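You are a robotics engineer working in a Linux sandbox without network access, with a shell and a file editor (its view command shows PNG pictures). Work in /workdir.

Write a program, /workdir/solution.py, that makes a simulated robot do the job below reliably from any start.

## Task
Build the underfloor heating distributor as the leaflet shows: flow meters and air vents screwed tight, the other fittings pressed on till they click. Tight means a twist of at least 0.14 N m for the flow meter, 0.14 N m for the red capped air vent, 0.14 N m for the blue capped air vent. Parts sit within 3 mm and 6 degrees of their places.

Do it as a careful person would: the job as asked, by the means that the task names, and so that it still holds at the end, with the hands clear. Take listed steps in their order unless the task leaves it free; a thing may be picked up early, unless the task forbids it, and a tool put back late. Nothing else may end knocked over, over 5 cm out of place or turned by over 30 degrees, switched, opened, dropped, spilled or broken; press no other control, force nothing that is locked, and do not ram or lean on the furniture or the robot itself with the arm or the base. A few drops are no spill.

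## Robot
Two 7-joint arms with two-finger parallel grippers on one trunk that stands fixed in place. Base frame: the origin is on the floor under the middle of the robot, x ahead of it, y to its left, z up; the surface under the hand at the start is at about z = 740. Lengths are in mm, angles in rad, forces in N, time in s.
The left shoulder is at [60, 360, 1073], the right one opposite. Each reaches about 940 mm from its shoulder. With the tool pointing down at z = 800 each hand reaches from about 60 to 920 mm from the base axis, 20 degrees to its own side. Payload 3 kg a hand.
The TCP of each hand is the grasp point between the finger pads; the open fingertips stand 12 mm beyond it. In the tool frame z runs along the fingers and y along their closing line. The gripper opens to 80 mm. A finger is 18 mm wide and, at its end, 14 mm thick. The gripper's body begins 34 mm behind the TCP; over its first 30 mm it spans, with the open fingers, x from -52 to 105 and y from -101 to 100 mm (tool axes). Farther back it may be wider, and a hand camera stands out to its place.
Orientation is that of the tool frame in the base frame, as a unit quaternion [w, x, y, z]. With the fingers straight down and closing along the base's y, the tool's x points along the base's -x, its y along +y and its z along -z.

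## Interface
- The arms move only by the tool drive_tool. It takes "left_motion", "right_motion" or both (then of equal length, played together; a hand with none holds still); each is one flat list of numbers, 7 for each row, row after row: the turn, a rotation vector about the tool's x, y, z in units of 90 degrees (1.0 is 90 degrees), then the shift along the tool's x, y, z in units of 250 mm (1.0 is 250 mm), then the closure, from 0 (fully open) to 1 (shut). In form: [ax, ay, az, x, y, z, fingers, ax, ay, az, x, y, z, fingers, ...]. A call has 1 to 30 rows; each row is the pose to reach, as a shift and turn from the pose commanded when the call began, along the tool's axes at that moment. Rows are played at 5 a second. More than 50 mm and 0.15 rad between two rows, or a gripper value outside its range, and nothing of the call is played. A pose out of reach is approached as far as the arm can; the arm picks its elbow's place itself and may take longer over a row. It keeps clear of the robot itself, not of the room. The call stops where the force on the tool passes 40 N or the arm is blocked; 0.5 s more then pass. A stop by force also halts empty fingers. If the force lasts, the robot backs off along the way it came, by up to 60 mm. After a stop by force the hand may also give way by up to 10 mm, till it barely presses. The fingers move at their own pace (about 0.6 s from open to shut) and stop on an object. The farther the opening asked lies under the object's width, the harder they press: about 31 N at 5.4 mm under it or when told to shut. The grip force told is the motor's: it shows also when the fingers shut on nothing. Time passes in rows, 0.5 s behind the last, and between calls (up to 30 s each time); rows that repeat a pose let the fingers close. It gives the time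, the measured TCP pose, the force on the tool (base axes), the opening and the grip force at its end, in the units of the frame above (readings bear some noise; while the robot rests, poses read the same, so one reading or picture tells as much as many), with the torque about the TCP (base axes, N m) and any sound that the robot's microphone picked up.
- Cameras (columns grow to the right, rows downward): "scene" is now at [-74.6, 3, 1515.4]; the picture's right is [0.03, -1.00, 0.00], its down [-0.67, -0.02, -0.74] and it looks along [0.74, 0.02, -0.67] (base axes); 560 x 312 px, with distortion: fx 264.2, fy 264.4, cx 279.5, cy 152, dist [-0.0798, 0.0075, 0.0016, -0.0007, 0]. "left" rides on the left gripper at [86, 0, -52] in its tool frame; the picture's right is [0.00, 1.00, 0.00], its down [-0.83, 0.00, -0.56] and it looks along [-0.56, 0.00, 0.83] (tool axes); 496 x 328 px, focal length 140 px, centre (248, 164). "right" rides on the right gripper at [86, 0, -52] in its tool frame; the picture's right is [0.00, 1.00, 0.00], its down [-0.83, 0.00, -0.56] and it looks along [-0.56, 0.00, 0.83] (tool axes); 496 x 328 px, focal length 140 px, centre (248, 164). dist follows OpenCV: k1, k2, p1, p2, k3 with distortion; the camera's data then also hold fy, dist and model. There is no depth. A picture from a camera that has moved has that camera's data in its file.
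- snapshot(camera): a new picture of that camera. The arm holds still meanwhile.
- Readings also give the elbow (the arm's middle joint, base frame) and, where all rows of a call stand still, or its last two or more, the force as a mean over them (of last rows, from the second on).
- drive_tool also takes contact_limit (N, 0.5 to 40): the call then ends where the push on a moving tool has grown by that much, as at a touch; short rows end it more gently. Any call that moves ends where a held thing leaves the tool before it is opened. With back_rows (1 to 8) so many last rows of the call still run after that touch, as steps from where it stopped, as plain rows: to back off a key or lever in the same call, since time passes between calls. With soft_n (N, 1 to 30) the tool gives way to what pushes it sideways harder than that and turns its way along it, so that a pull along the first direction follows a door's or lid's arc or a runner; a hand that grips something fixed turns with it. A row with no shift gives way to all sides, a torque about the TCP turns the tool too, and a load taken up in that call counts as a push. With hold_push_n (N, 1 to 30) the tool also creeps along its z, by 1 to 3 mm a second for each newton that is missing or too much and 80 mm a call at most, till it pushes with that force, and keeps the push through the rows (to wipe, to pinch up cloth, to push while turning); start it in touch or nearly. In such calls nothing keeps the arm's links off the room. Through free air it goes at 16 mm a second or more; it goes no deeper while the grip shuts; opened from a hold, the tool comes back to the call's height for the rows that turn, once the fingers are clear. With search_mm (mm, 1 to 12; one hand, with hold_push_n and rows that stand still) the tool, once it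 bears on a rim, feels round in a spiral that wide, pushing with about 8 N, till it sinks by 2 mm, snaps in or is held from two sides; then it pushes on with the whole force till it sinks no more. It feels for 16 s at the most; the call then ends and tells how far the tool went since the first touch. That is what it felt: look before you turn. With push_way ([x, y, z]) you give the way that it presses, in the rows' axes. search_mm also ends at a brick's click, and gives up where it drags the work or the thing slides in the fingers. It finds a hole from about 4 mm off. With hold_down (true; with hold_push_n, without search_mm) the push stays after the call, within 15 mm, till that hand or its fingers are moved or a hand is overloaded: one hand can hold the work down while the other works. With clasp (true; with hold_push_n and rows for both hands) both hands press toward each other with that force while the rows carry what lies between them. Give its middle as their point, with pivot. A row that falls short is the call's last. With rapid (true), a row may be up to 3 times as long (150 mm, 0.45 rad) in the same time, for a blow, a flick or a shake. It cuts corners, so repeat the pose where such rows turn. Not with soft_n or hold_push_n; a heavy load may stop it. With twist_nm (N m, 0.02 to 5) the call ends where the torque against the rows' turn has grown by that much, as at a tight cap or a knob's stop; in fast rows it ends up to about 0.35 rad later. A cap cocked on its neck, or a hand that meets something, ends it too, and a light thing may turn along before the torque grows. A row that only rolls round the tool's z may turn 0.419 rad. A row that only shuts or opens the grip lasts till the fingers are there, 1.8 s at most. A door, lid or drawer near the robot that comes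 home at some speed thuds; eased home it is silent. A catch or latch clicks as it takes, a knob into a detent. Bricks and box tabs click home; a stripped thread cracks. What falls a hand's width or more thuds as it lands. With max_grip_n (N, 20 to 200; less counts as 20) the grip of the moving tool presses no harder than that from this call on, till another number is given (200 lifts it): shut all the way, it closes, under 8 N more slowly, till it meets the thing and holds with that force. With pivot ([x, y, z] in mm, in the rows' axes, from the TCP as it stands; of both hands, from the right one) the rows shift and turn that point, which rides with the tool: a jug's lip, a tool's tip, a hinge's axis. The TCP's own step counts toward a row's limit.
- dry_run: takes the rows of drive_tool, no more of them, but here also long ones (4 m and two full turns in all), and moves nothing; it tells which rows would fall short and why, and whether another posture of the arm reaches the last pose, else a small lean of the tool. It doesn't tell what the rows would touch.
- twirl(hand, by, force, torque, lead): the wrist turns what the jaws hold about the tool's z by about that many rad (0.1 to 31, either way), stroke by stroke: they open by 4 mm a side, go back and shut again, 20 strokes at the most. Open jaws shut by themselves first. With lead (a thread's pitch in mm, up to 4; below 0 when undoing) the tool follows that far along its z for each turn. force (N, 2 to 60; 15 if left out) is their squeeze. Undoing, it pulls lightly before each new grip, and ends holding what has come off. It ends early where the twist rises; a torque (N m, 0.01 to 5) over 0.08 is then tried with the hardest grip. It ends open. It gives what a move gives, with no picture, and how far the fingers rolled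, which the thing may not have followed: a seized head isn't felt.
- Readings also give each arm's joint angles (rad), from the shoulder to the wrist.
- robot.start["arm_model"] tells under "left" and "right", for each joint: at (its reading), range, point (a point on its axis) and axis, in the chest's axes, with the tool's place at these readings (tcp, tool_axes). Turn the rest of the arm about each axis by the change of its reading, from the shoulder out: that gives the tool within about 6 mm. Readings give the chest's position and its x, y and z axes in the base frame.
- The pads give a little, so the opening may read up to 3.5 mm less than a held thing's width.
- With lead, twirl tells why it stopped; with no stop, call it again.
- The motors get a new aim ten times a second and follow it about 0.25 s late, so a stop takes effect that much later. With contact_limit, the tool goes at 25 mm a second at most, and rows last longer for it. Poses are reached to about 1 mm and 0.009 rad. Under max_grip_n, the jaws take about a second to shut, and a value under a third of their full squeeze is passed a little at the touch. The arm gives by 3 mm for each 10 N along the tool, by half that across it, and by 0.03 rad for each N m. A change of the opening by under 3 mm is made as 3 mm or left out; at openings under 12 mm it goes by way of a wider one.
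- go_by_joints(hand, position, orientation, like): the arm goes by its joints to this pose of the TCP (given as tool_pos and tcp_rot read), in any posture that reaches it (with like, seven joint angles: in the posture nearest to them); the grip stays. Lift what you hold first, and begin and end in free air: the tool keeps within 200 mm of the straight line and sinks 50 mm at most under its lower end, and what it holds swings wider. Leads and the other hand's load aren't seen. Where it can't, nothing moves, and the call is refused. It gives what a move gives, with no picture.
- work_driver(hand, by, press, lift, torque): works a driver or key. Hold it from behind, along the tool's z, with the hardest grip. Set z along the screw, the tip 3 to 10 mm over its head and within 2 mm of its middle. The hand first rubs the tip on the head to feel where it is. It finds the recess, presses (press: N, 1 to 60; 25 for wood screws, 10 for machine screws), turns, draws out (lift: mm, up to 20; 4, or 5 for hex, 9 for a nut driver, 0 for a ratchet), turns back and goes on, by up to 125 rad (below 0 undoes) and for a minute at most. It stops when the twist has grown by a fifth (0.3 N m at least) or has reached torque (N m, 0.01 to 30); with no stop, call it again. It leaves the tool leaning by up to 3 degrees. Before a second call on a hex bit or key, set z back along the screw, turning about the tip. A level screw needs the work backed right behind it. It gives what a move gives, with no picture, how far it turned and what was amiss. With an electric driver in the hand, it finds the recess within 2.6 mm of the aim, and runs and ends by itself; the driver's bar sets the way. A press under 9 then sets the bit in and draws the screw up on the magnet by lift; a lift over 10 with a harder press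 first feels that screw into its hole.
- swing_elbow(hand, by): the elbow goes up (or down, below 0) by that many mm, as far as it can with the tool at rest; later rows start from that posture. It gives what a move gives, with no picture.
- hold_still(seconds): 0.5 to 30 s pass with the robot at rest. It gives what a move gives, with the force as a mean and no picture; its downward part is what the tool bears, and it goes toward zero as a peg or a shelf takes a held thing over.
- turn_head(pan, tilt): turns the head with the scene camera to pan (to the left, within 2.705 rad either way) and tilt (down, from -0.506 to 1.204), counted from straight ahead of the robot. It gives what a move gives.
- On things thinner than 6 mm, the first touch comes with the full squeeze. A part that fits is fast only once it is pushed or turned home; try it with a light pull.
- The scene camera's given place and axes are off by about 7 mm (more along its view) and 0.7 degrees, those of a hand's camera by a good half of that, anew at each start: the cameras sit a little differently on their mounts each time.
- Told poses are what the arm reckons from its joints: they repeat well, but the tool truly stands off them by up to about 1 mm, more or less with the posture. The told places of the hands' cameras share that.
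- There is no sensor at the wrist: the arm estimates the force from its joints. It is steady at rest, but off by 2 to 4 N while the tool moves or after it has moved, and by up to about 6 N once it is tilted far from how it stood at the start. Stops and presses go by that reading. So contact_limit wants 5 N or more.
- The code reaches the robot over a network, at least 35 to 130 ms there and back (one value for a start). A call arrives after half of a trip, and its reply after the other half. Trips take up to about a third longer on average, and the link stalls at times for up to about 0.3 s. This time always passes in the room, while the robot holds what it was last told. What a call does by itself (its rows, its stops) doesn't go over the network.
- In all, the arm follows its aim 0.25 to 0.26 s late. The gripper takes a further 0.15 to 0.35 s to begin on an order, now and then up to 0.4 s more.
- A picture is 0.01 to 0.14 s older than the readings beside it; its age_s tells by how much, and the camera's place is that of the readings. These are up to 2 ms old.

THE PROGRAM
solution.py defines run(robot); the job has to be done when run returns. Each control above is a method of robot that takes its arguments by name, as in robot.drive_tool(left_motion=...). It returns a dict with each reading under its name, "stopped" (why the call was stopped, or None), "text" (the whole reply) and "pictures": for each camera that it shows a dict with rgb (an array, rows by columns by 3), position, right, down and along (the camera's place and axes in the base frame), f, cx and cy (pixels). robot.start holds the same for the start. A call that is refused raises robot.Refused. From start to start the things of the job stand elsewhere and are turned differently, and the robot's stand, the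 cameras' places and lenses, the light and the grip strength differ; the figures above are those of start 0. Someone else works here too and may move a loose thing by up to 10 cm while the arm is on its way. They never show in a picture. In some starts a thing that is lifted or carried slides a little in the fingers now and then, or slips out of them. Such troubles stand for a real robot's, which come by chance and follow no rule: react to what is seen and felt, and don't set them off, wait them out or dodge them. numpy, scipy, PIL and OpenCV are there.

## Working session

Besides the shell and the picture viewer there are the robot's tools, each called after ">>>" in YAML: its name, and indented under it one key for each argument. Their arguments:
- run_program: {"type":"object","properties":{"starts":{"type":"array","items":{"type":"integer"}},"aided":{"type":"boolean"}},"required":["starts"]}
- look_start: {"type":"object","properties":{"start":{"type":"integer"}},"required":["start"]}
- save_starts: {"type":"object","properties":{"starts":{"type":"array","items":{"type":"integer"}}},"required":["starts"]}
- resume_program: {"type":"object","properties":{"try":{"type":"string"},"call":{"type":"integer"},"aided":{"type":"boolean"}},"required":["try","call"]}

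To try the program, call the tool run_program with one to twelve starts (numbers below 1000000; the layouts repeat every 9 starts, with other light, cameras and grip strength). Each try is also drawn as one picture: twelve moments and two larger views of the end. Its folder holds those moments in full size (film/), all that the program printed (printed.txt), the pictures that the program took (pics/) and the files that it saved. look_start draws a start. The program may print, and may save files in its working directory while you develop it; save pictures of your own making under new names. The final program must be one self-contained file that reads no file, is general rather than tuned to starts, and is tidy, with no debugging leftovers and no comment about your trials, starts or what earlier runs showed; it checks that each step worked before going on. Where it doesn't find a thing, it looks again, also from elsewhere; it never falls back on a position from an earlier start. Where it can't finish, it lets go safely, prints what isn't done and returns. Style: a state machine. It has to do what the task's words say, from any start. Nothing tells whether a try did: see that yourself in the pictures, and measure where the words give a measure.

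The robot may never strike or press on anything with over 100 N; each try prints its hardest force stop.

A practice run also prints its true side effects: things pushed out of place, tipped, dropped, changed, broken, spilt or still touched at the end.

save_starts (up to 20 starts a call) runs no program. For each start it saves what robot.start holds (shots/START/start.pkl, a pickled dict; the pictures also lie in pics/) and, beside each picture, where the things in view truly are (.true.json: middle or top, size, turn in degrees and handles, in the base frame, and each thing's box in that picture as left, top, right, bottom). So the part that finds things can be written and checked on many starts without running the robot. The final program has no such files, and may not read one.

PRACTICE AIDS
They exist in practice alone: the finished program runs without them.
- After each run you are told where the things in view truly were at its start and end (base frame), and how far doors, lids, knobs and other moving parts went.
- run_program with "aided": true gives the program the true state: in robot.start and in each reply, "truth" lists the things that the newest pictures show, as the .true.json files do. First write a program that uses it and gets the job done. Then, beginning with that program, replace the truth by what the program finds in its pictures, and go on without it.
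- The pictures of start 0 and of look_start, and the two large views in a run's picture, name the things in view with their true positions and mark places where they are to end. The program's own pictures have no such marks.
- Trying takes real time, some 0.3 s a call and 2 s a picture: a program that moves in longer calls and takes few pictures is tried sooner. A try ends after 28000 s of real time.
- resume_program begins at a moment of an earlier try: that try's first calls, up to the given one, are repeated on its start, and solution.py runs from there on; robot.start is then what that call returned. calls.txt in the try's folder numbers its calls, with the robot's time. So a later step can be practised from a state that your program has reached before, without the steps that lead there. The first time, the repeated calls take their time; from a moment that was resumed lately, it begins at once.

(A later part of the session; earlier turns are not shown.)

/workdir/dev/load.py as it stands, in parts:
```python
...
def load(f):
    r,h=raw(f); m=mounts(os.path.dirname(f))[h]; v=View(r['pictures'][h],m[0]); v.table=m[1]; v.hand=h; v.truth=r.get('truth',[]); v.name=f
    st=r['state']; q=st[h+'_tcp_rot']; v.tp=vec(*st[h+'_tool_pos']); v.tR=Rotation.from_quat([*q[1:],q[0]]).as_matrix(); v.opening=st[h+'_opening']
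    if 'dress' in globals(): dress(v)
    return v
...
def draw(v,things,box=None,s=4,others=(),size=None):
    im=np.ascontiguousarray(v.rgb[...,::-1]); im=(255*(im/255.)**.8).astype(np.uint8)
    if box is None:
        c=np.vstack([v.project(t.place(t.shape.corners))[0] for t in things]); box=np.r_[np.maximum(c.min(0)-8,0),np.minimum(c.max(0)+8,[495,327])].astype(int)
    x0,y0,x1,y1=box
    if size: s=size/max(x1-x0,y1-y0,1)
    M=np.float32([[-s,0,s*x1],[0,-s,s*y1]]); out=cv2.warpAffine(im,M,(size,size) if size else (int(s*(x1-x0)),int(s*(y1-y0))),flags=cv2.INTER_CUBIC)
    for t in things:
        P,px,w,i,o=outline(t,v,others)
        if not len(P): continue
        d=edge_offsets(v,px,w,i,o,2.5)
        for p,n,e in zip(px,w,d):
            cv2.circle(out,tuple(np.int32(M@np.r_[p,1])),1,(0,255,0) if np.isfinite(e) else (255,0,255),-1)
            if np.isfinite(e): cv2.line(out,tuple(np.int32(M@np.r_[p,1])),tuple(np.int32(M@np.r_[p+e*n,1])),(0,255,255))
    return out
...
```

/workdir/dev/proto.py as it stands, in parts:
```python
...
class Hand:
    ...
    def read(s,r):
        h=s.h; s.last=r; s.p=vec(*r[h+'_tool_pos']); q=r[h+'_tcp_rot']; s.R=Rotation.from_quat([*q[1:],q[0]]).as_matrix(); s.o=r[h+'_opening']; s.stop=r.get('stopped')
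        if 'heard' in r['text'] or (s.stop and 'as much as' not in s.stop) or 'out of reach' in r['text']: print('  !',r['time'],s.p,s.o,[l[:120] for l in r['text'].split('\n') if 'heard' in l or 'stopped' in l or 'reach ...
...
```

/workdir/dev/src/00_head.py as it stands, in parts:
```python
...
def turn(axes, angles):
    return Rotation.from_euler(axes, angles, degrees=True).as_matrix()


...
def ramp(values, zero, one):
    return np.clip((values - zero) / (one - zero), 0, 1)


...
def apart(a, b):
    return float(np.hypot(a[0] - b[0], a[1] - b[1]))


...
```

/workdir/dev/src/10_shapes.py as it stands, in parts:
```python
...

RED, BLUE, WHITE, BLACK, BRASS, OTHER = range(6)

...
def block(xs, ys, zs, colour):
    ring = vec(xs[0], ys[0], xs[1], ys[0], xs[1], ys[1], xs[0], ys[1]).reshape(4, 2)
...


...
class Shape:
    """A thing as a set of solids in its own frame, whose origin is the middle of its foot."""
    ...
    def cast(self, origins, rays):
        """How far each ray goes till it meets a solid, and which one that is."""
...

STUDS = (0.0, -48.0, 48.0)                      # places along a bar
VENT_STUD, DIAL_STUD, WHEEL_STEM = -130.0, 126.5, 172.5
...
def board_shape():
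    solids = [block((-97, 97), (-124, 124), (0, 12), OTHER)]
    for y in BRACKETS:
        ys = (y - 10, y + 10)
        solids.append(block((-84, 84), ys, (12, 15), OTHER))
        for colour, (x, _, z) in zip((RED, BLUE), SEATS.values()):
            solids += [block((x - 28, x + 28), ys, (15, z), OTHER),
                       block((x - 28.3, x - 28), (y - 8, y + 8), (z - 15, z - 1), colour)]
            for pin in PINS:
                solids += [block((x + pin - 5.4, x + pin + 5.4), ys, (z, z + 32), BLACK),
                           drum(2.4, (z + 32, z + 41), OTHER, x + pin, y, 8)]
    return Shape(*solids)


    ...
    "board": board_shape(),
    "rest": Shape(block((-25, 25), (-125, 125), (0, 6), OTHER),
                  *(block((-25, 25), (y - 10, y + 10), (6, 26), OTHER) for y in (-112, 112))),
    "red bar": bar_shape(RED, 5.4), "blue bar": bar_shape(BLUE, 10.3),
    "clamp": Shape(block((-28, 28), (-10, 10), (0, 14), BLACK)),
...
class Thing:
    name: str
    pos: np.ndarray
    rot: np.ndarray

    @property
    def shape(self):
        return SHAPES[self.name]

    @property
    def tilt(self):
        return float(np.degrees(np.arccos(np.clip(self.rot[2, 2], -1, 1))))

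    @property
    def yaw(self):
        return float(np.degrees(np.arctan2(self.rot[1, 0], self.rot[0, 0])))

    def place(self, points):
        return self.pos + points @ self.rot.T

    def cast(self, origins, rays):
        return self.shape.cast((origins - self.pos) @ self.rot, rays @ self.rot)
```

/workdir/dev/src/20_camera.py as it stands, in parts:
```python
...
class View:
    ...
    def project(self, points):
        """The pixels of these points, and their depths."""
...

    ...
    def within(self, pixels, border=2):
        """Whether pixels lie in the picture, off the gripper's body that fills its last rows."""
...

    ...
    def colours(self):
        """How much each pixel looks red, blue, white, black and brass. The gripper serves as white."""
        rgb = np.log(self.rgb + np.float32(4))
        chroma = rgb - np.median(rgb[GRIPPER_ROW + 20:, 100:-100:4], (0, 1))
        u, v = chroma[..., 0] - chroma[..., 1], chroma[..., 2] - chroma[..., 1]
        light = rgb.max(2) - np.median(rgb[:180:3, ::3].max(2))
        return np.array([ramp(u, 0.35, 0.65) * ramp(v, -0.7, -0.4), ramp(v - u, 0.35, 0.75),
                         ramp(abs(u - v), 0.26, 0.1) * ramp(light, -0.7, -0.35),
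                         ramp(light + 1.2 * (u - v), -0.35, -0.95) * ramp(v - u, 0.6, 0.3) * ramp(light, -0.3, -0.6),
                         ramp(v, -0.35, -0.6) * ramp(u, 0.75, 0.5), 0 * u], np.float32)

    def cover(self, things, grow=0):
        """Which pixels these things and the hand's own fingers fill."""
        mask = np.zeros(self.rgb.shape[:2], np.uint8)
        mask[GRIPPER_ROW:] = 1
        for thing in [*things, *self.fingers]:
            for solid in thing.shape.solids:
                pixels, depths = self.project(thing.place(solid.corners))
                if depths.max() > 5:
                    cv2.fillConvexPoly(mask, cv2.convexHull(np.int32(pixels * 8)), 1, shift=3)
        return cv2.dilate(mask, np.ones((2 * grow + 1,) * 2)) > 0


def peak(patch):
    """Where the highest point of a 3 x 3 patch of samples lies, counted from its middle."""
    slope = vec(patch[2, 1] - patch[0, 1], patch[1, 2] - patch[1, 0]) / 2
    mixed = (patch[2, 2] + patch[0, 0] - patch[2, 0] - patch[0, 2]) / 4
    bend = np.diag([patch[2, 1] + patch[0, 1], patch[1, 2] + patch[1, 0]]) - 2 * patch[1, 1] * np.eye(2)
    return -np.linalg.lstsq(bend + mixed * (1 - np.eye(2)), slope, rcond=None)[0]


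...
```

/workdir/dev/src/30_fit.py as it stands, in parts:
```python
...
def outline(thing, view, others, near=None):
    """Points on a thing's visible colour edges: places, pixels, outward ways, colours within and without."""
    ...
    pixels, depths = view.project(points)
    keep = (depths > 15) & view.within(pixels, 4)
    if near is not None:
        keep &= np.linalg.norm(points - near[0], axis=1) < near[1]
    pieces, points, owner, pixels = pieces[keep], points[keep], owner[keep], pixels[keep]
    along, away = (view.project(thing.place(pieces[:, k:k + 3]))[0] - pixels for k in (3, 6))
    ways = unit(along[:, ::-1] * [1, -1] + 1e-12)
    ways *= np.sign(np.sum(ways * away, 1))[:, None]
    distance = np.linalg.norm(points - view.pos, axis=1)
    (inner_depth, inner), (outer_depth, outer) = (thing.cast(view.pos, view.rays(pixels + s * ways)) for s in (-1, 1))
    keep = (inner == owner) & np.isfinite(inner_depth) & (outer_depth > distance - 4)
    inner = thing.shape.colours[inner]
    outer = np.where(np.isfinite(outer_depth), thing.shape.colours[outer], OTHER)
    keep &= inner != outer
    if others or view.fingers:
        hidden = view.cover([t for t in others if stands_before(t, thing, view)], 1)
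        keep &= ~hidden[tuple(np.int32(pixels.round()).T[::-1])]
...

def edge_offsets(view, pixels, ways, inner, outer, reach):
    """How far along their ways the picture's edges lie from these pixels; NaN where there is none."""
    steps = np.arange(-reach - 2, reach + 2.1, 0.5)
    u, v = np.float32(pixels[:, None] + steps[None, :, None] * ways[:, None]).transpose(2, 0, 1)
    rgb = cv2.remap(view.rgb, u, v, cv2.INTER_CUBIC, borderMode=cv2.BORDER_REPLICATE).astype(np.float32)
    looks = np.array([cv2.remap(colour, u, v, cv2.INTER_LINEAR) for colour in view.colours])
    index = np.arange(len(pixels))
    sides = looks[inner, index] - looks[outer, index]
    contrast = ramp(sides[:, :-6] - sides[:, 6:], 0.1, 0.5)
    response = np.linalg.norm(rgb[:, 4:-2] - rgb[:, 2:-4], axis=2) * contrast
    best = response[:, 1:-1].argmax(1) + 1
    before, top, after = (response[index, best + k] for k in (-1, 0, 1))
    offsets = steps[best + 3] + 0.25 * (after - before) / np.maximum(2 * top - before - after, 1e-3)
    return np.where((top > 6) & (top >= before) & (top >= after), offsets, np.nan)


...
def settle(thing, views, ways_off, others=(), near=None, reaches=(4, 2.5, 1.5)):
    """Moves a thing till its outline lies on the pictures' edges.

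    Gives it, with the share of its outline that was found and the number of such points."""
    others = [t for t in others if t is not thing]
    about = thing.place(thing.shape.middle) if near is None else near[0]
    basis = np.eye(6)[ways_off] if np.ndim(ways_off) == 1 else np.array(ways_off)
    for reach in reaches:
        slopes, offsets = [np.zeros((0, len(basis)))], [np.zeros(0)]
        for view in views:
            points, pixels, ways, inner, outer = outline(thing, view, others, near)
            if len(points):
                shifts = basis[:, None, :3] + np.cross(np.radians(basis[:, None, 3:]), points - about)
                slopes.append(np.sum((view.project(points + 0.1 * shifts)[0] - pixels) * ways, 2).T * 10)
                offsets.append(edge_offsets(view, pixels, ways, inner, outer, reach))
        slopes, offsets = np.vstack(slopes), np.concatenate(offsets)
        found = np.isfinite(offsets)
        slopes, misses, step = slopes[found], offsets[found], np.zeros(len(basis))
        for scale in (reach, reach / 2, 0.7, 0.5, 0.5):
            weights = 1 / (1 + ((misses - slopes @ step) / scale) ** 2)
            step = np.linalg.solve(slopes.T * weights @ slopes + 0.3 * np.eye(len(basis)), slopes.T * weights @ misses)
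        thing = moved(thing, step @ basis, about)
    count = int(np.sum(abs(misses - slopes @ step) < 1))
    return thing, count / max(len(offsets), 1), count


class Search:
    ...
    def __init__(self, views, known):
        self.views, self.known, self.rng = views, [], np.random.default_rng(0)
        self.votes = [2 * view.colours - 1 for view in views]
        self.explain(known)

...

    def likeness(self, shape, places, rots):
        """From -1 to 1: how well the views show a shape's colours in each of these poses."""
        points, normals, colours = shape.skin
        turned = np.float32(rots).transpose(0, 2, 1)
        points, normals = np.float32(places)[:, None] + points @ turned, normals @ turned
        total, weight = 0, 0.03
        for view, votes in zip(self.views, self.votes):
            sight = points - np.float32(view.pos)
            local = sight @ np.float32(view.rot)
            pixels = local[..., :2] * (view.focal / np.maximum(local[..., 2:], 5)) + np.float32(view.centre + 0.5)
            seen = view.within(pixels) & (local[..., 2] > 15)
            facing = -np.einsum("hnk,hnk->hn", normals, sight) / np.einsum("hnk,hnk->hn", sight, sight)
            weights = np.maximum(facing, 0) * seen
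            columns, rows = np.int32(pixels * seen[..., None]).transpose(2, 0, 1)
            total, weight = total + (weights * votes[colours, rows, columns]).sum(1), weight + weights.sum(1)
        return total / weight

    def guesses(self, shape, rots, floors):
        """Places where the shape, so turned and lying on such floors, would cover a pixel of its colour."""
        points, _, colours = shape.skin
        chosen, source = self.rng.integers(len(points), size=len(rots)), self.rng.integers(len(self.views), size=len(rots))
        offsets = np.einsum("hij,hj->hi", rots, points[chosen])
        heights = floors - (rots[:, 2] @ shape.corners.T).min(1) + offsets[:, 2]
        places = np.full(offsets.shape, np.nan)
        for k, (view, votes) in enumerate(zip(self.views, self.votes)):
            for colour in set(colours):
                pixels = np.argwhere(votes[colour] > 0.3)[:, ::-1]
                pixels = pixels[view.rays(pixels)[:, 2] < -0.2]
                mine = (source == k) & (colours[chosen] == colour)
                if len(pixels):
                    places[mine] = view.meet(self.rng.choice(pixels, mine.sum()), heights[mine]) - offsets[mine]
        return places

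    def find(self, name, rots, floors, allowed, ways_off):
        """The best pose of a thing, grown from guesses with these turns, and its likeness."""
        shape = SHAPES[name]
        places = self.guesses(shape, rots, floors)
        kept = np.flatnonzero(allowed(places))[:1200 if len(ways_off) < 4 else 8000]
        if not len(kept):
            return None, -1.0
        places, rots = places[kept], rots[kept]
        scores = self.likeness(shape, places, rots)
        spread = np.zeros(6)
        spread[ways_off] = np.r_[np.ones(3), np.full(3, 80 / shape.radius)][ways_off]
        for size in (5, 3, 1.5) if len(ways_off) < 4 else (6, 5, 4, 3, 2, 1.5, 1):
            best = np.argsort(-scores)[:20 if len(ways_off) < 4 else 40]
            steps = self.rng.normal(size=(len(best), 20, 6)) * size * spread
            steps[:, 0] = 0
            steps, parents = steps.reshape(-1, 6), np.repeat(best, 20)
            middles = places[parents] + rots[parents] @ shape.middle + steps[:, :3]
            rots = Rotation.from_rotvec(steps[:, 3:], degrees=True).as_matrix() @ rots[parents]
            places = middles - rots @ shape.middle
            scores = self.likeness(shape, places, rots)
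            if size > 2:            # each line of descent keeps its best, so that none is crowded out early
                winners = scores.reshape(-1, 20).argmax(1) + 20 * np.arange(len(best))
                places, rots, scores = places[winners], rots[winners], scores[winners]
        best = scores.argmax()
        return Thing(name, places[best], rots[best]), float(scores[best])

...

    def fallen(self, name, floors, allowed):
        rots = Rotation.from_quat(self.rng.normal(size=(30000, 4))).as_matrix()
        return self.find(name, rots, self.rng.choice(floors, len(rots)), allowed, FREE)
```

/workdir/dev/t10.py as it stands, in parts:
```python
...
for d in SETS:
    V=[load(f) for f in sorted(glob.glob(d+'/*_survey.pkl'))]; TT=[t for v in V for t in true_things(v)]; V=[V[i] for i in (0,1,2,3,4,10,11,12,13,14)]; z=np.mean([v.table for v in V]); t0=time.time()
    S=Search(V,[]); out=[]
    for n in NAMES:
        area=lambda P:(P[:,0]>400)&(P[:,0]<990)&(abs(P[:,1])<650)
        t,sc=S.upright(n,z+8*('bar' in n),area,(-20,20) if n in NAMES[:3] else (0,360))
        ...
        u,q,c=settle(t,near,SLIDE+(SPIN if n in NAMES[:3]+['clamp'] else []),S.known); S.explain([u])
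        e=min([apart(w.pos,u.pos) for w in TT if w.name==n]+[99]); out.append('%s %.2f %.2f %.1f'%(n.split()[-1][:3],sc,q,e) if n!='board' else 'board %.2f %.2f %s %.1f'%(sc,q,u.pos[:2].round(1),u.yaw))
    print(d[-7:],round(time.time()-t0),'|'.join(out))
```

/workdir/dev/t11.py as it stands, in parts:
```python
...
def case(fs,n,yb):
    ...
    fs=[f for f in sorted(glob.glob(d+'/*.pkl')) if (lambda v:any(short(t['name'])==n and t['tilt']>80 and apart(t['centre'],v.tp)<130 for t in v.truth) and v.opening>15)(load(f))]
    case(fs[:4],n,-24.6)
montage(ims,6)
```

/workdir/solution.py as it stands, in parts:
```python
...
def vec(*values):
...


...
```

View /workdir/v/a.png

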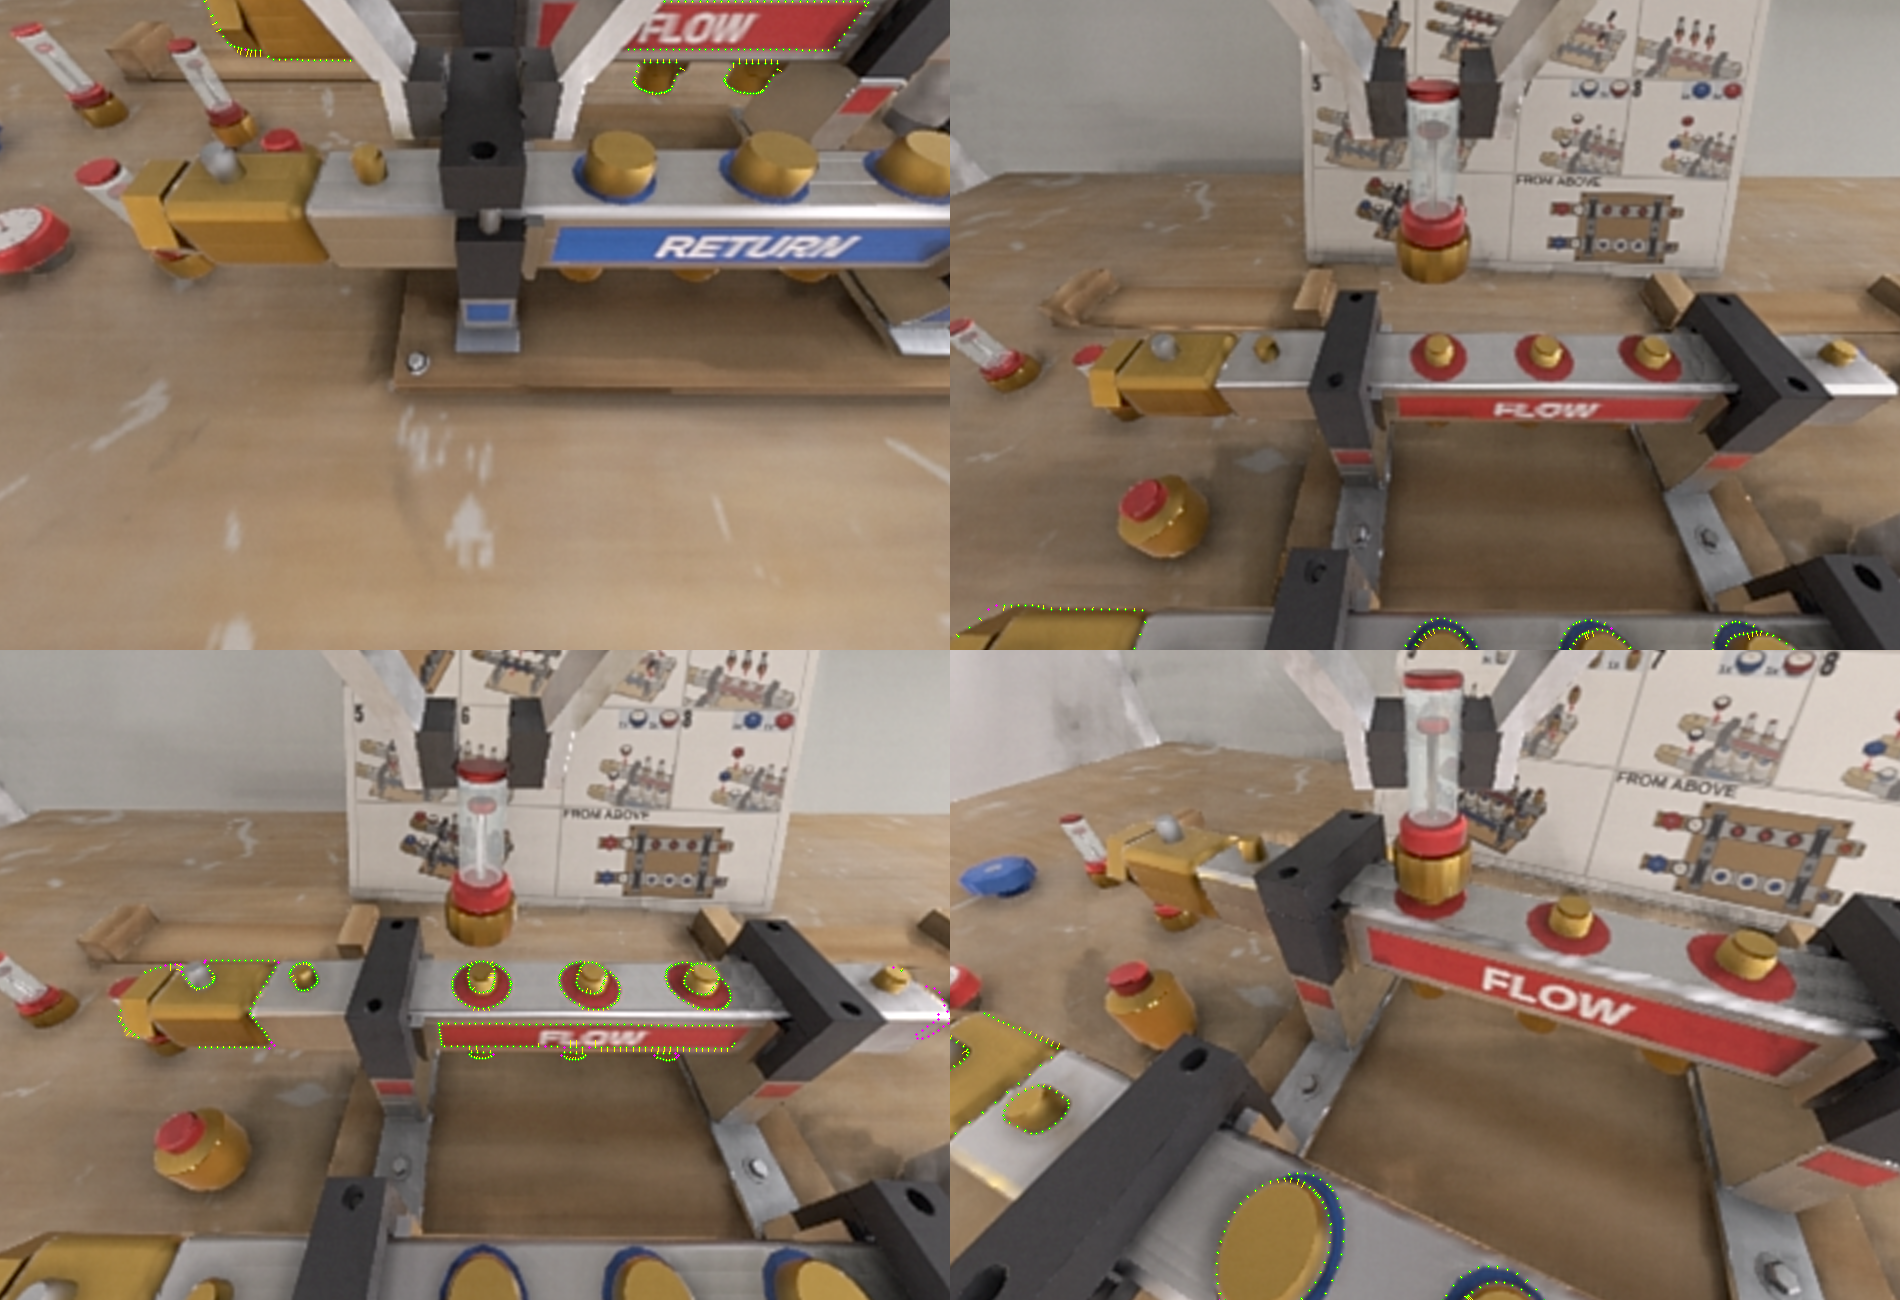

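```bash
cd /workdir/dev && python - <<'EOF'
s=open('src/30_fit.py').read()
old=s[s.index("        total, weight = 0, 0.03"):s.index("    def guesses")]
s=s.replace(old,'''        total, weight = 0, 1
        for view, votes in zip(self.views, self.votes):
            sight = points - np.float32(view.pos)
            local = sight @ np.float32(view.rot)
            pixels = local[..., :2] * (view.focal / np.maximum(local[..., 2:], 5)) + np.float32(view.centre + 0.5)
            seen = view.within(pixels) & (local[..., 2] > 15)
            facing = np.maximum(-np.einsum("hnk,hnk->hn", normals, sight), 0)
            nearness = np.minimum(250 / np.linalg.norm(sight[:, 0], axis=1), 1) ** 2
            weights = facing * seen * (nearness / (facing.sum(1) + 1e-3))[:, None]
            columns, rows = np.int32(pixels * seen[..., None]).transpose(2, 0, 1)
            total, weight = total + (weights * votes[colours, rows, columns]).sum(1), weight + weights.sum(1)
        return total / weight

''')
s=s.replace('''    def fallen(self, name, floors, allowed):
        rots = Rotation.from_quat(self.rng.normal(size=(30000, 4))).as_matrix()
''','''    def fallen(self, name, floors, allowed):
        if name in BARS:        # a bar may lie on any side, but neither steeply nor end for end
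            rots = turn("ZXY", self.rng.normal(size=(30000, 3)) * [15, 6, 90])
        else:
            rots = Rotation.from_quat(self.rng.normal(size=(30000, 4))).as_matrix()
''')
open('src/30_fit.py','w').write(s)
s=open('src/10_shapes.py').read()
s=s.replace('STUDS = (0.0','BARS = ("red bar", "blue bar")\nSTUDS = (0.0')
open('src/10_shapes.py','w').write(s)
s=open('t11.py').read()
s=s.replace("    case(fs[:4],n,-24.6)","    if fs: case(fs[:4],n,-24.6)").replace("<130","<200")
open('t11.py','w').write(s)
EOF
python t11.py
```

```text
red bar 0.33 0.3 48 [809.68 141.68 860.04] 124 [([808.0, 130.0, 844.0], 18)] 0.7
blue bar 0.15 0.12 29 [ 845.24 -259.35  794.15] 137 [([806.0, -63.0, 844.0], 29)] 0.6
blue thermometer 0.48 0.67 159 [ 721.58 -279.97  753.35] 69 [([721.0, -279.0, 755.0], 60)] 0.4
red bar 0.08 0.3 80 [1064.83  263.03  786.43] 124 [([1047.0, 261.0, 760.0], 90)] 0.6
blue bar 0.23 0.29 72 [ 986.65 -268.73  776.15] 118 [([941.0, -256.0, 765.0], 98)] 0.6
flow meter 0.5 0.01 1 [925.8  563.31 827.98] 112 [([779.0, 262.0, 750.0], 96)] 0.6
actuator 0.5 0.15 19 [ 786.95 -483.28  833.92] 110 [([847.0, -173.0, 759.0], 90)] 0.6
```

View /workdir/v/a.png

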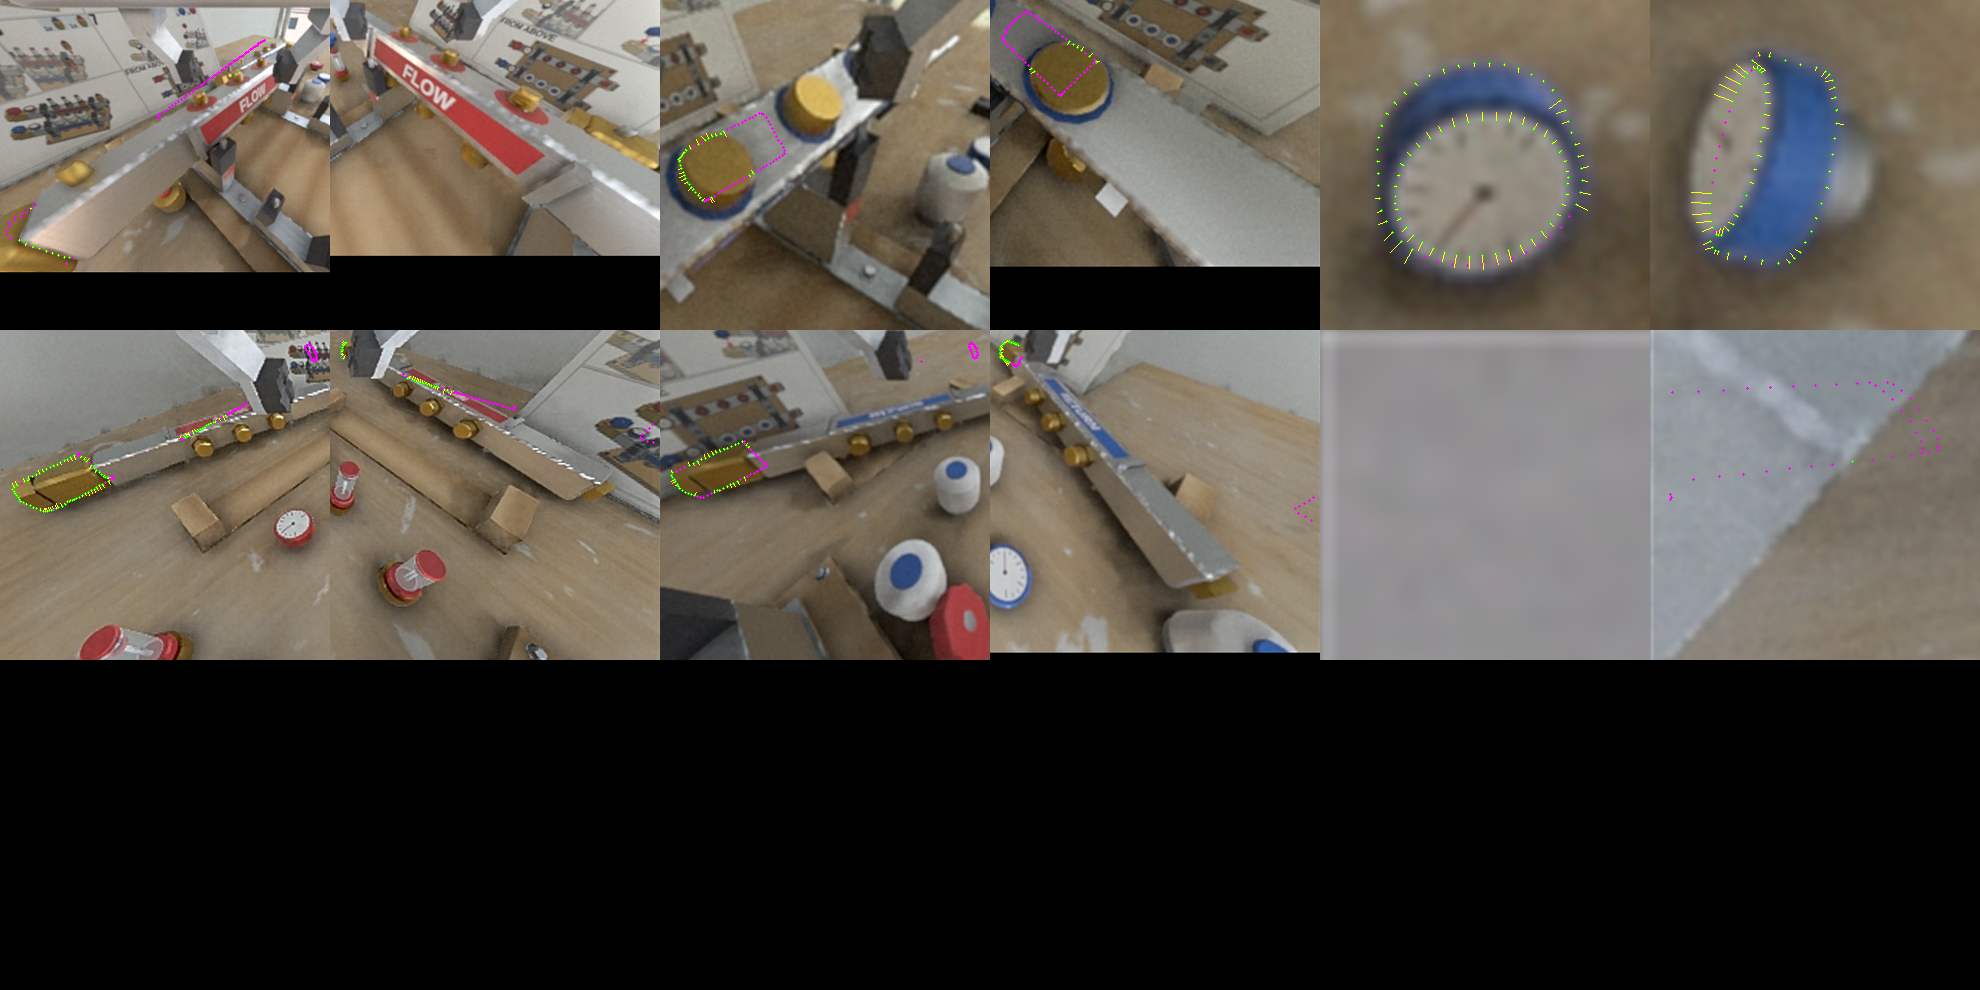

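```bash
cd /workdir/dev
python - <<'EOF'
s=open('src/10_shapes.py').read()
s=s.replace("RED, BLUE, WHITE, BLACK, BRASS, OTHER = range(6)","RED, BLUE, WHITE, BLACK, BRASS, GREY, WOOD = range(7)      # the last two are not told apart in pictures")
s=s.replace("block((-97, 97), (-124, 124), (0, 12), OTHER)","block((-97, 97), (-124, 124), (0, 12), WOOD)")
old=s[s.index('    "rest": Shape'):s.index('    "red bar": bar_shape')]
s=s.replace(old,'''    "rest": Shape(block((-25, 25), (-125, 125), (0, 6), WOOD),
                  *(block((-25, 25), (y - 10, y + 10), (6, 26), WOOD) for y in (-112, 112))),
''')
s=s.replace("OTHER","GREY")
s=s.replace('''    def place(self, points):''','''    @property
    def middle(self):
        return self.place(self.shape.middle)

    @cached_property
    def relief(self):
        """The height of its top on a grid of whole mm: the grid's first x and y, and the heights."""
        corners = self.place(self.shape.corners)
        low, high = np.floor(corners.min(0)).astype(int), np.ceil(corners.max(0)).astype(int)
        grid = np.mgrid[low[0]:high[0] + 1, low[1]:high[1] + 1, high[2] + 1:high[2] + 2][..., 0].transpose(1, 2, 0)
        depths = np.concatenate([self.cast(row, vec(0.001, 0.002, -1)[None])[0] for row in grid])
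        return low[0], low[1], high[2] + 1 - depths.reshape(grid.shape[:2])

    def put(self, pos, rot):
        self.pos, self.rot = pos, rot
        self.__dict__.pop("relief", None)

    def place(self, points):''')
open('src/10_shapes.py','w').write(s)

s=open('src/20_camera.py').read()
s=s.replace("ramp(u, 0.75, 0.5), 0 * u], np.float32)","ramp(u, 0.75, 0.5), 0 * u, 0 * u], np.float32)")
old=s[s.index("    def cover("):s.index("def peak(")]
s=s.replace(old,'''    def cover(self, things, colour):
        """Which pixels the pieces of one colour of these things fill."""
        mask = np.zeros(self.rgb.shape[:2], np.uint8)
        for thing in things:
            for solid in thing.shape.solids:
                if solid.colour == colour:
                    pixels, depths = self.project(thing.place(solid.corners))
                    if depths.max() > 5:
                        cv2.fillConvexPoly(mask, cv2.convexHull(np.int32(pixels * 8)), 1, shift=3)
        return cv2.dilate(mask, np.ones((5, 5))) > 0

    def behold(self, things, pixels):
        """The distance, colour and number of the solid that each pixel would show, of these things."""
        rays = self.rays(pixels)
        nearest, colours, solids = np.full(len(rays), np.inf), np.full(len(rays), WOOD), np.full(len(rays), -1)
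        for number, thing in enumerate(things):
            aimed = np.flatnonzero(np.linalg.norm(np.cross(rays, thing.middle - self.pos), axis=1) < thing.shape.radius)
            if len(aimed):
                depths, which = thing.cast(self.pos, rays[aimed])
                nearer = depths < nearest[aimed]
                aimed, which = aimed[nearer], which[nearer]
                nearest[aimed], colours[aimed] = depths[nearer], thing.shape.colours[which]
                solids[aimed] = which + 100 * number
        return nearest, colours, solids


''')
open('src/20_camera.py','w').write(s)

s=open('src/30_fit.py').read()
old=s[s.index("    distance = np.linalg.norm(points - view.pos, axis=1)"):s.index("def edge_offsets")]
s=s.replace(old,'''    scene = [thing, *others, *view.fingers]
    _, inner, solids = view.behold(scene, pixels - ways)
    behind, outer, _ = view.behold(scene, pixels + 1.2 * ways)
    keep = (solids == owner) & (behind > np.linalg.norm(points - view.pos, axis=1) - 4)
    keep &= (inner != outer) & (np.minimum(inner, outer) < GREY)
    return points[keep], pixels[keep], ways[keep], inner[keep], outer[keep]


''')
s=s.replace("about = thing.place(thing.shape.middle) if near","about = thing.middle if near")
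old=s[s.index("        self.votes = [2 * view.colours"):s.index("    def likeness")]
s=s.replace(old,'''        self.votes = []
        for view in views:
            colours = view.colours.copy()
            for colour in (WHITE, BLACK):       # wide stretches of these are the room
                colours[colour] *= ramp(cv2.blur(colours[colour], (81, 81)), 0.7, 0.45)
            votes = 2 * colours - 1
            votes[:, view.cover(view.fingers, GREY)] = 0
            self.votes.append(votes)
        self.explain(known)

    def explain(self, things):
        """Where known things are, their colours count for nothing and other colours may be hidden."""
        self.known += things
        for view, votes in zip(self.views, self.votes):
            for colour in range(WOOD):
                mask = view.cover(things, colour)
                votes[:, mask] = np.maximum(votes[:, mask], 0)
                for shown in (WHITE, BLACK) if colour == GREY else (colour,):
                    votes[shown, mask] = 0

''')
s=s.replace("kept = np.flatnonzero(allowed(places))","kept = np.flatnonzero(allowed(places + rots @ shape.middle))")
s=s.replace("""            scores = self.likeness(shape, places, rots)
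            if size > 2""","""            scores = self.likeness(shape, places, rots) - ~allowed(middles)
            if size > 2""")
open('src/30_fit.py','w').write(s)
s=open('load.py').read()
s=s.replace("P,px,w,i,o=outline(t,v,others)","P,px,w,i,o=outline(t,v,[u for u in others if u is not t and not (u.name==t.name and apart(u.pos,t.pos)<12)])")
open('load.py','w').write(s)
s=open('t10.py').read()
s=s.replace("V=[V[i] for i in (0,1,2,3,4,10,11,12,13,14)]; ","").replace("P[:,0]>400","P[:,0]>450")
s=s.replace("out.append('%s %.2f %.2f %.1f'%(n.split()[-1][:3],sc,q,e) if","out.append('%s %.2f %.2f%s'%(n.split()[-1][:2],sc,q,' !!%.0f'%e if e>3 and 'wheel' not in n else '') if")
open('t10.py','w').write(s)
EOF
python t10.py; grep -h -A3 "dry_run" ../runs/0*/printed.txt | head; grep -l dry_run e*.py
```

```text
_start1 9 board 0.41 0.75 [757.5 -24.6] 0.0|ba 0.24 0.76|ba 0.12 0.66|ac 0.66 0.93|ac 0.62 0.92|ac 0.58 0.93|wh 0.58 0.86|wh 0.52 0.97|th 0.58 0.78|th 0.45 0.71|ve 0.57 0.83|ve 0.38 0.81|me 0.50 0.78|me 0.45 0.77|me 0.44 0.79|cl 0.71 0.88|cl 0.66 0.90|cl 0.66 0.88|cl 0.62 0.82
_start2 9 board 0.34 0.63 [758.8 -24.5] 0.0|ba 0.22 0.73|ba 0.12 0.56|ac 0.67 0.88|ac 0.58 0.91|ac 0.44 0.92|wh 0.74 0.88|wh 0.69 0.92|th 0.55 0.77|th 0.45 0.67|ve 0.60 0.86|ve 0.33 0.80|me 0.47 0.79|me 0.44 0.80|me 0.38 0.81|cl 0.70 0.92|cl 0.71 0.91|cl 0.58 0.84|cl 0.46 0.90
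_start3 9 board 0.42 0.73 [757.7  74.7] 0.0|ba 0.20 0.77|ba 0.04 0.72|ac 0.58 0.97|ac 0.50 0.91|ac 0.48 0.96|wh 0.71 0.95|wh 0.61 0.94|th 0.58 0.80|th 0.52 0.82|ve 0.57 0.84|ve 0.33 0.81|me 0.44 0.81|me 0.40 0.75|me 0.30 0.74|cl 0.65 0.90|cl 0.65 0.96|cl 0.60 0.85|cl 0.39 0.90
_start4 9 board 0.43 0.72 [758.4 -25.2] 0.0|ba 0.34 0.80|ba 0.16 0.70|ac 0.70 0.93|ac 0.62 0.97|ac 0.57 0.94|wh 0.61 0.91|wh 0.74 0.89|th 0.65 0.92|th 0.50 0.79|ve 0.49 0.88|ve 0.50 0.84|me 0.51 0.86|me 0.50 0.85|me 0.38 0.84|cl 0.72 0.98|cl 0.69 0.94|cl 0.61 0.95|cl 0.51 0.91
_start5 9 board 0.38 0.73 [757.8 -25.1] -0.0|ba 0.22 0.69|ba 0.19 0.75|ac 0.64 0.98|ac 0.64 0.96|ac 0.61 0.94|wh 0.60 0.95|wh 0.64 0.89|th 0.50 0.73|th 0.37 0.79|ve 0.57 0.82|ve 0.39 0.92|me 0.41 0.74|me 0.36 0.71|me 0.40 0.73|cl 0.63 0.91|cl 0.62 0.94|cl 0.59 0.86|cl 0.56 0.85
_start6 9 board 0.36 0.56 [757.9 -24.7] -0.2|ba 0.26 0.72 !!3|ba 0.19 0.73|ac 0.63 0.96|ac 0.64 0.94|ac 0.52 0.97|wh 0.66 0.91|wh 0.51 0.95|th 0.58 0.72|th 0.49 0.76|ve 0.62 0.79|ve 0.41 0.88|me 0.44 0.77|me 0.44 0.71|me 0.42 0.79 !!3|cl 0.66 0.97|cl 0.63 0.91|cl 0.62 0.95|cl 0.55 0.77
_start7 9 board 0.45 0.76 [757.5 -25.3] -0.1|ba 0.32 0.76|ba 0.16 0.71|ac 0.71 0.94|ac 0.65 0.94|ac 0.58 0.92|wh 0.65 0.96|wh 0.65 0.93|th 0.57 0.84|th 0.50 0.79|ve 0.54 0.87|ve 0.45 0.87|me 0.48 0.84|me 0.51 0.83|me 0.42 0.85|cl 0.69 0.95|cl 0.70 0.90|cl 0.66 0.94|cl 0.59 0.89
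_start8 9 board 0.41 0.76 [758.5 -24.6] 0.1|ba 0.32 0.78|ba 0.12 0.61|ac 0.64 0.96|ac 0.62 0.95|ac 0.46 0.93|wh 0.69 0.92|wh 0.70 0.88|th 0.59 0.84|th 0.46 0.69|ve 0.59 0.89|ve 0.39 0.88|me 0.50 0.83|me 0.46 0.88|me 0.45 0.88|cl 0.70 0.92|cl 0.62 0.93|cl 0.60 0.90|cl 0.50 0.97
_start9 9 board 0.41 0.64 [757.8 -24.2] 0.0|ba 0.35 0.79|ba 0.19 0.67|ac 0.56 0.93|ac 0.48 0.88|ac 0.49 0.92|wh 0.71 0.88|wh 0.68 0.94|th 0.56 0.92|th 0.29 0.73|ve 0.54 0.88|ve 0.47 0.84|me 0.45 0.86|me 0.46 0.90|me 0.41 0.86|cl 0.64 0.87|cl 0.55 0.78|cl 0.55 0.83|cl 0.33 0.69
start10 10 board 0.27 0.51 [757.4 -26.3] -0.3|ba 0.27 0.73|ba 0.07 0.59|ac 0.52 0.89|ac 0.51 0.87|ac 0.38 0.81|wh 0.54 0.90|wh 0.48 0.94|th 0.45 0.79|th 0.24 0.62|ve 0.55 0.87|ve 0.33 0.82|me 0.45 0.77|me 0.36 0.74|me 0.34 0.75|cl 0.68 0.89|cl 0.64 0.91|cl 0.63 0.71|cl 0.52 0.56
```

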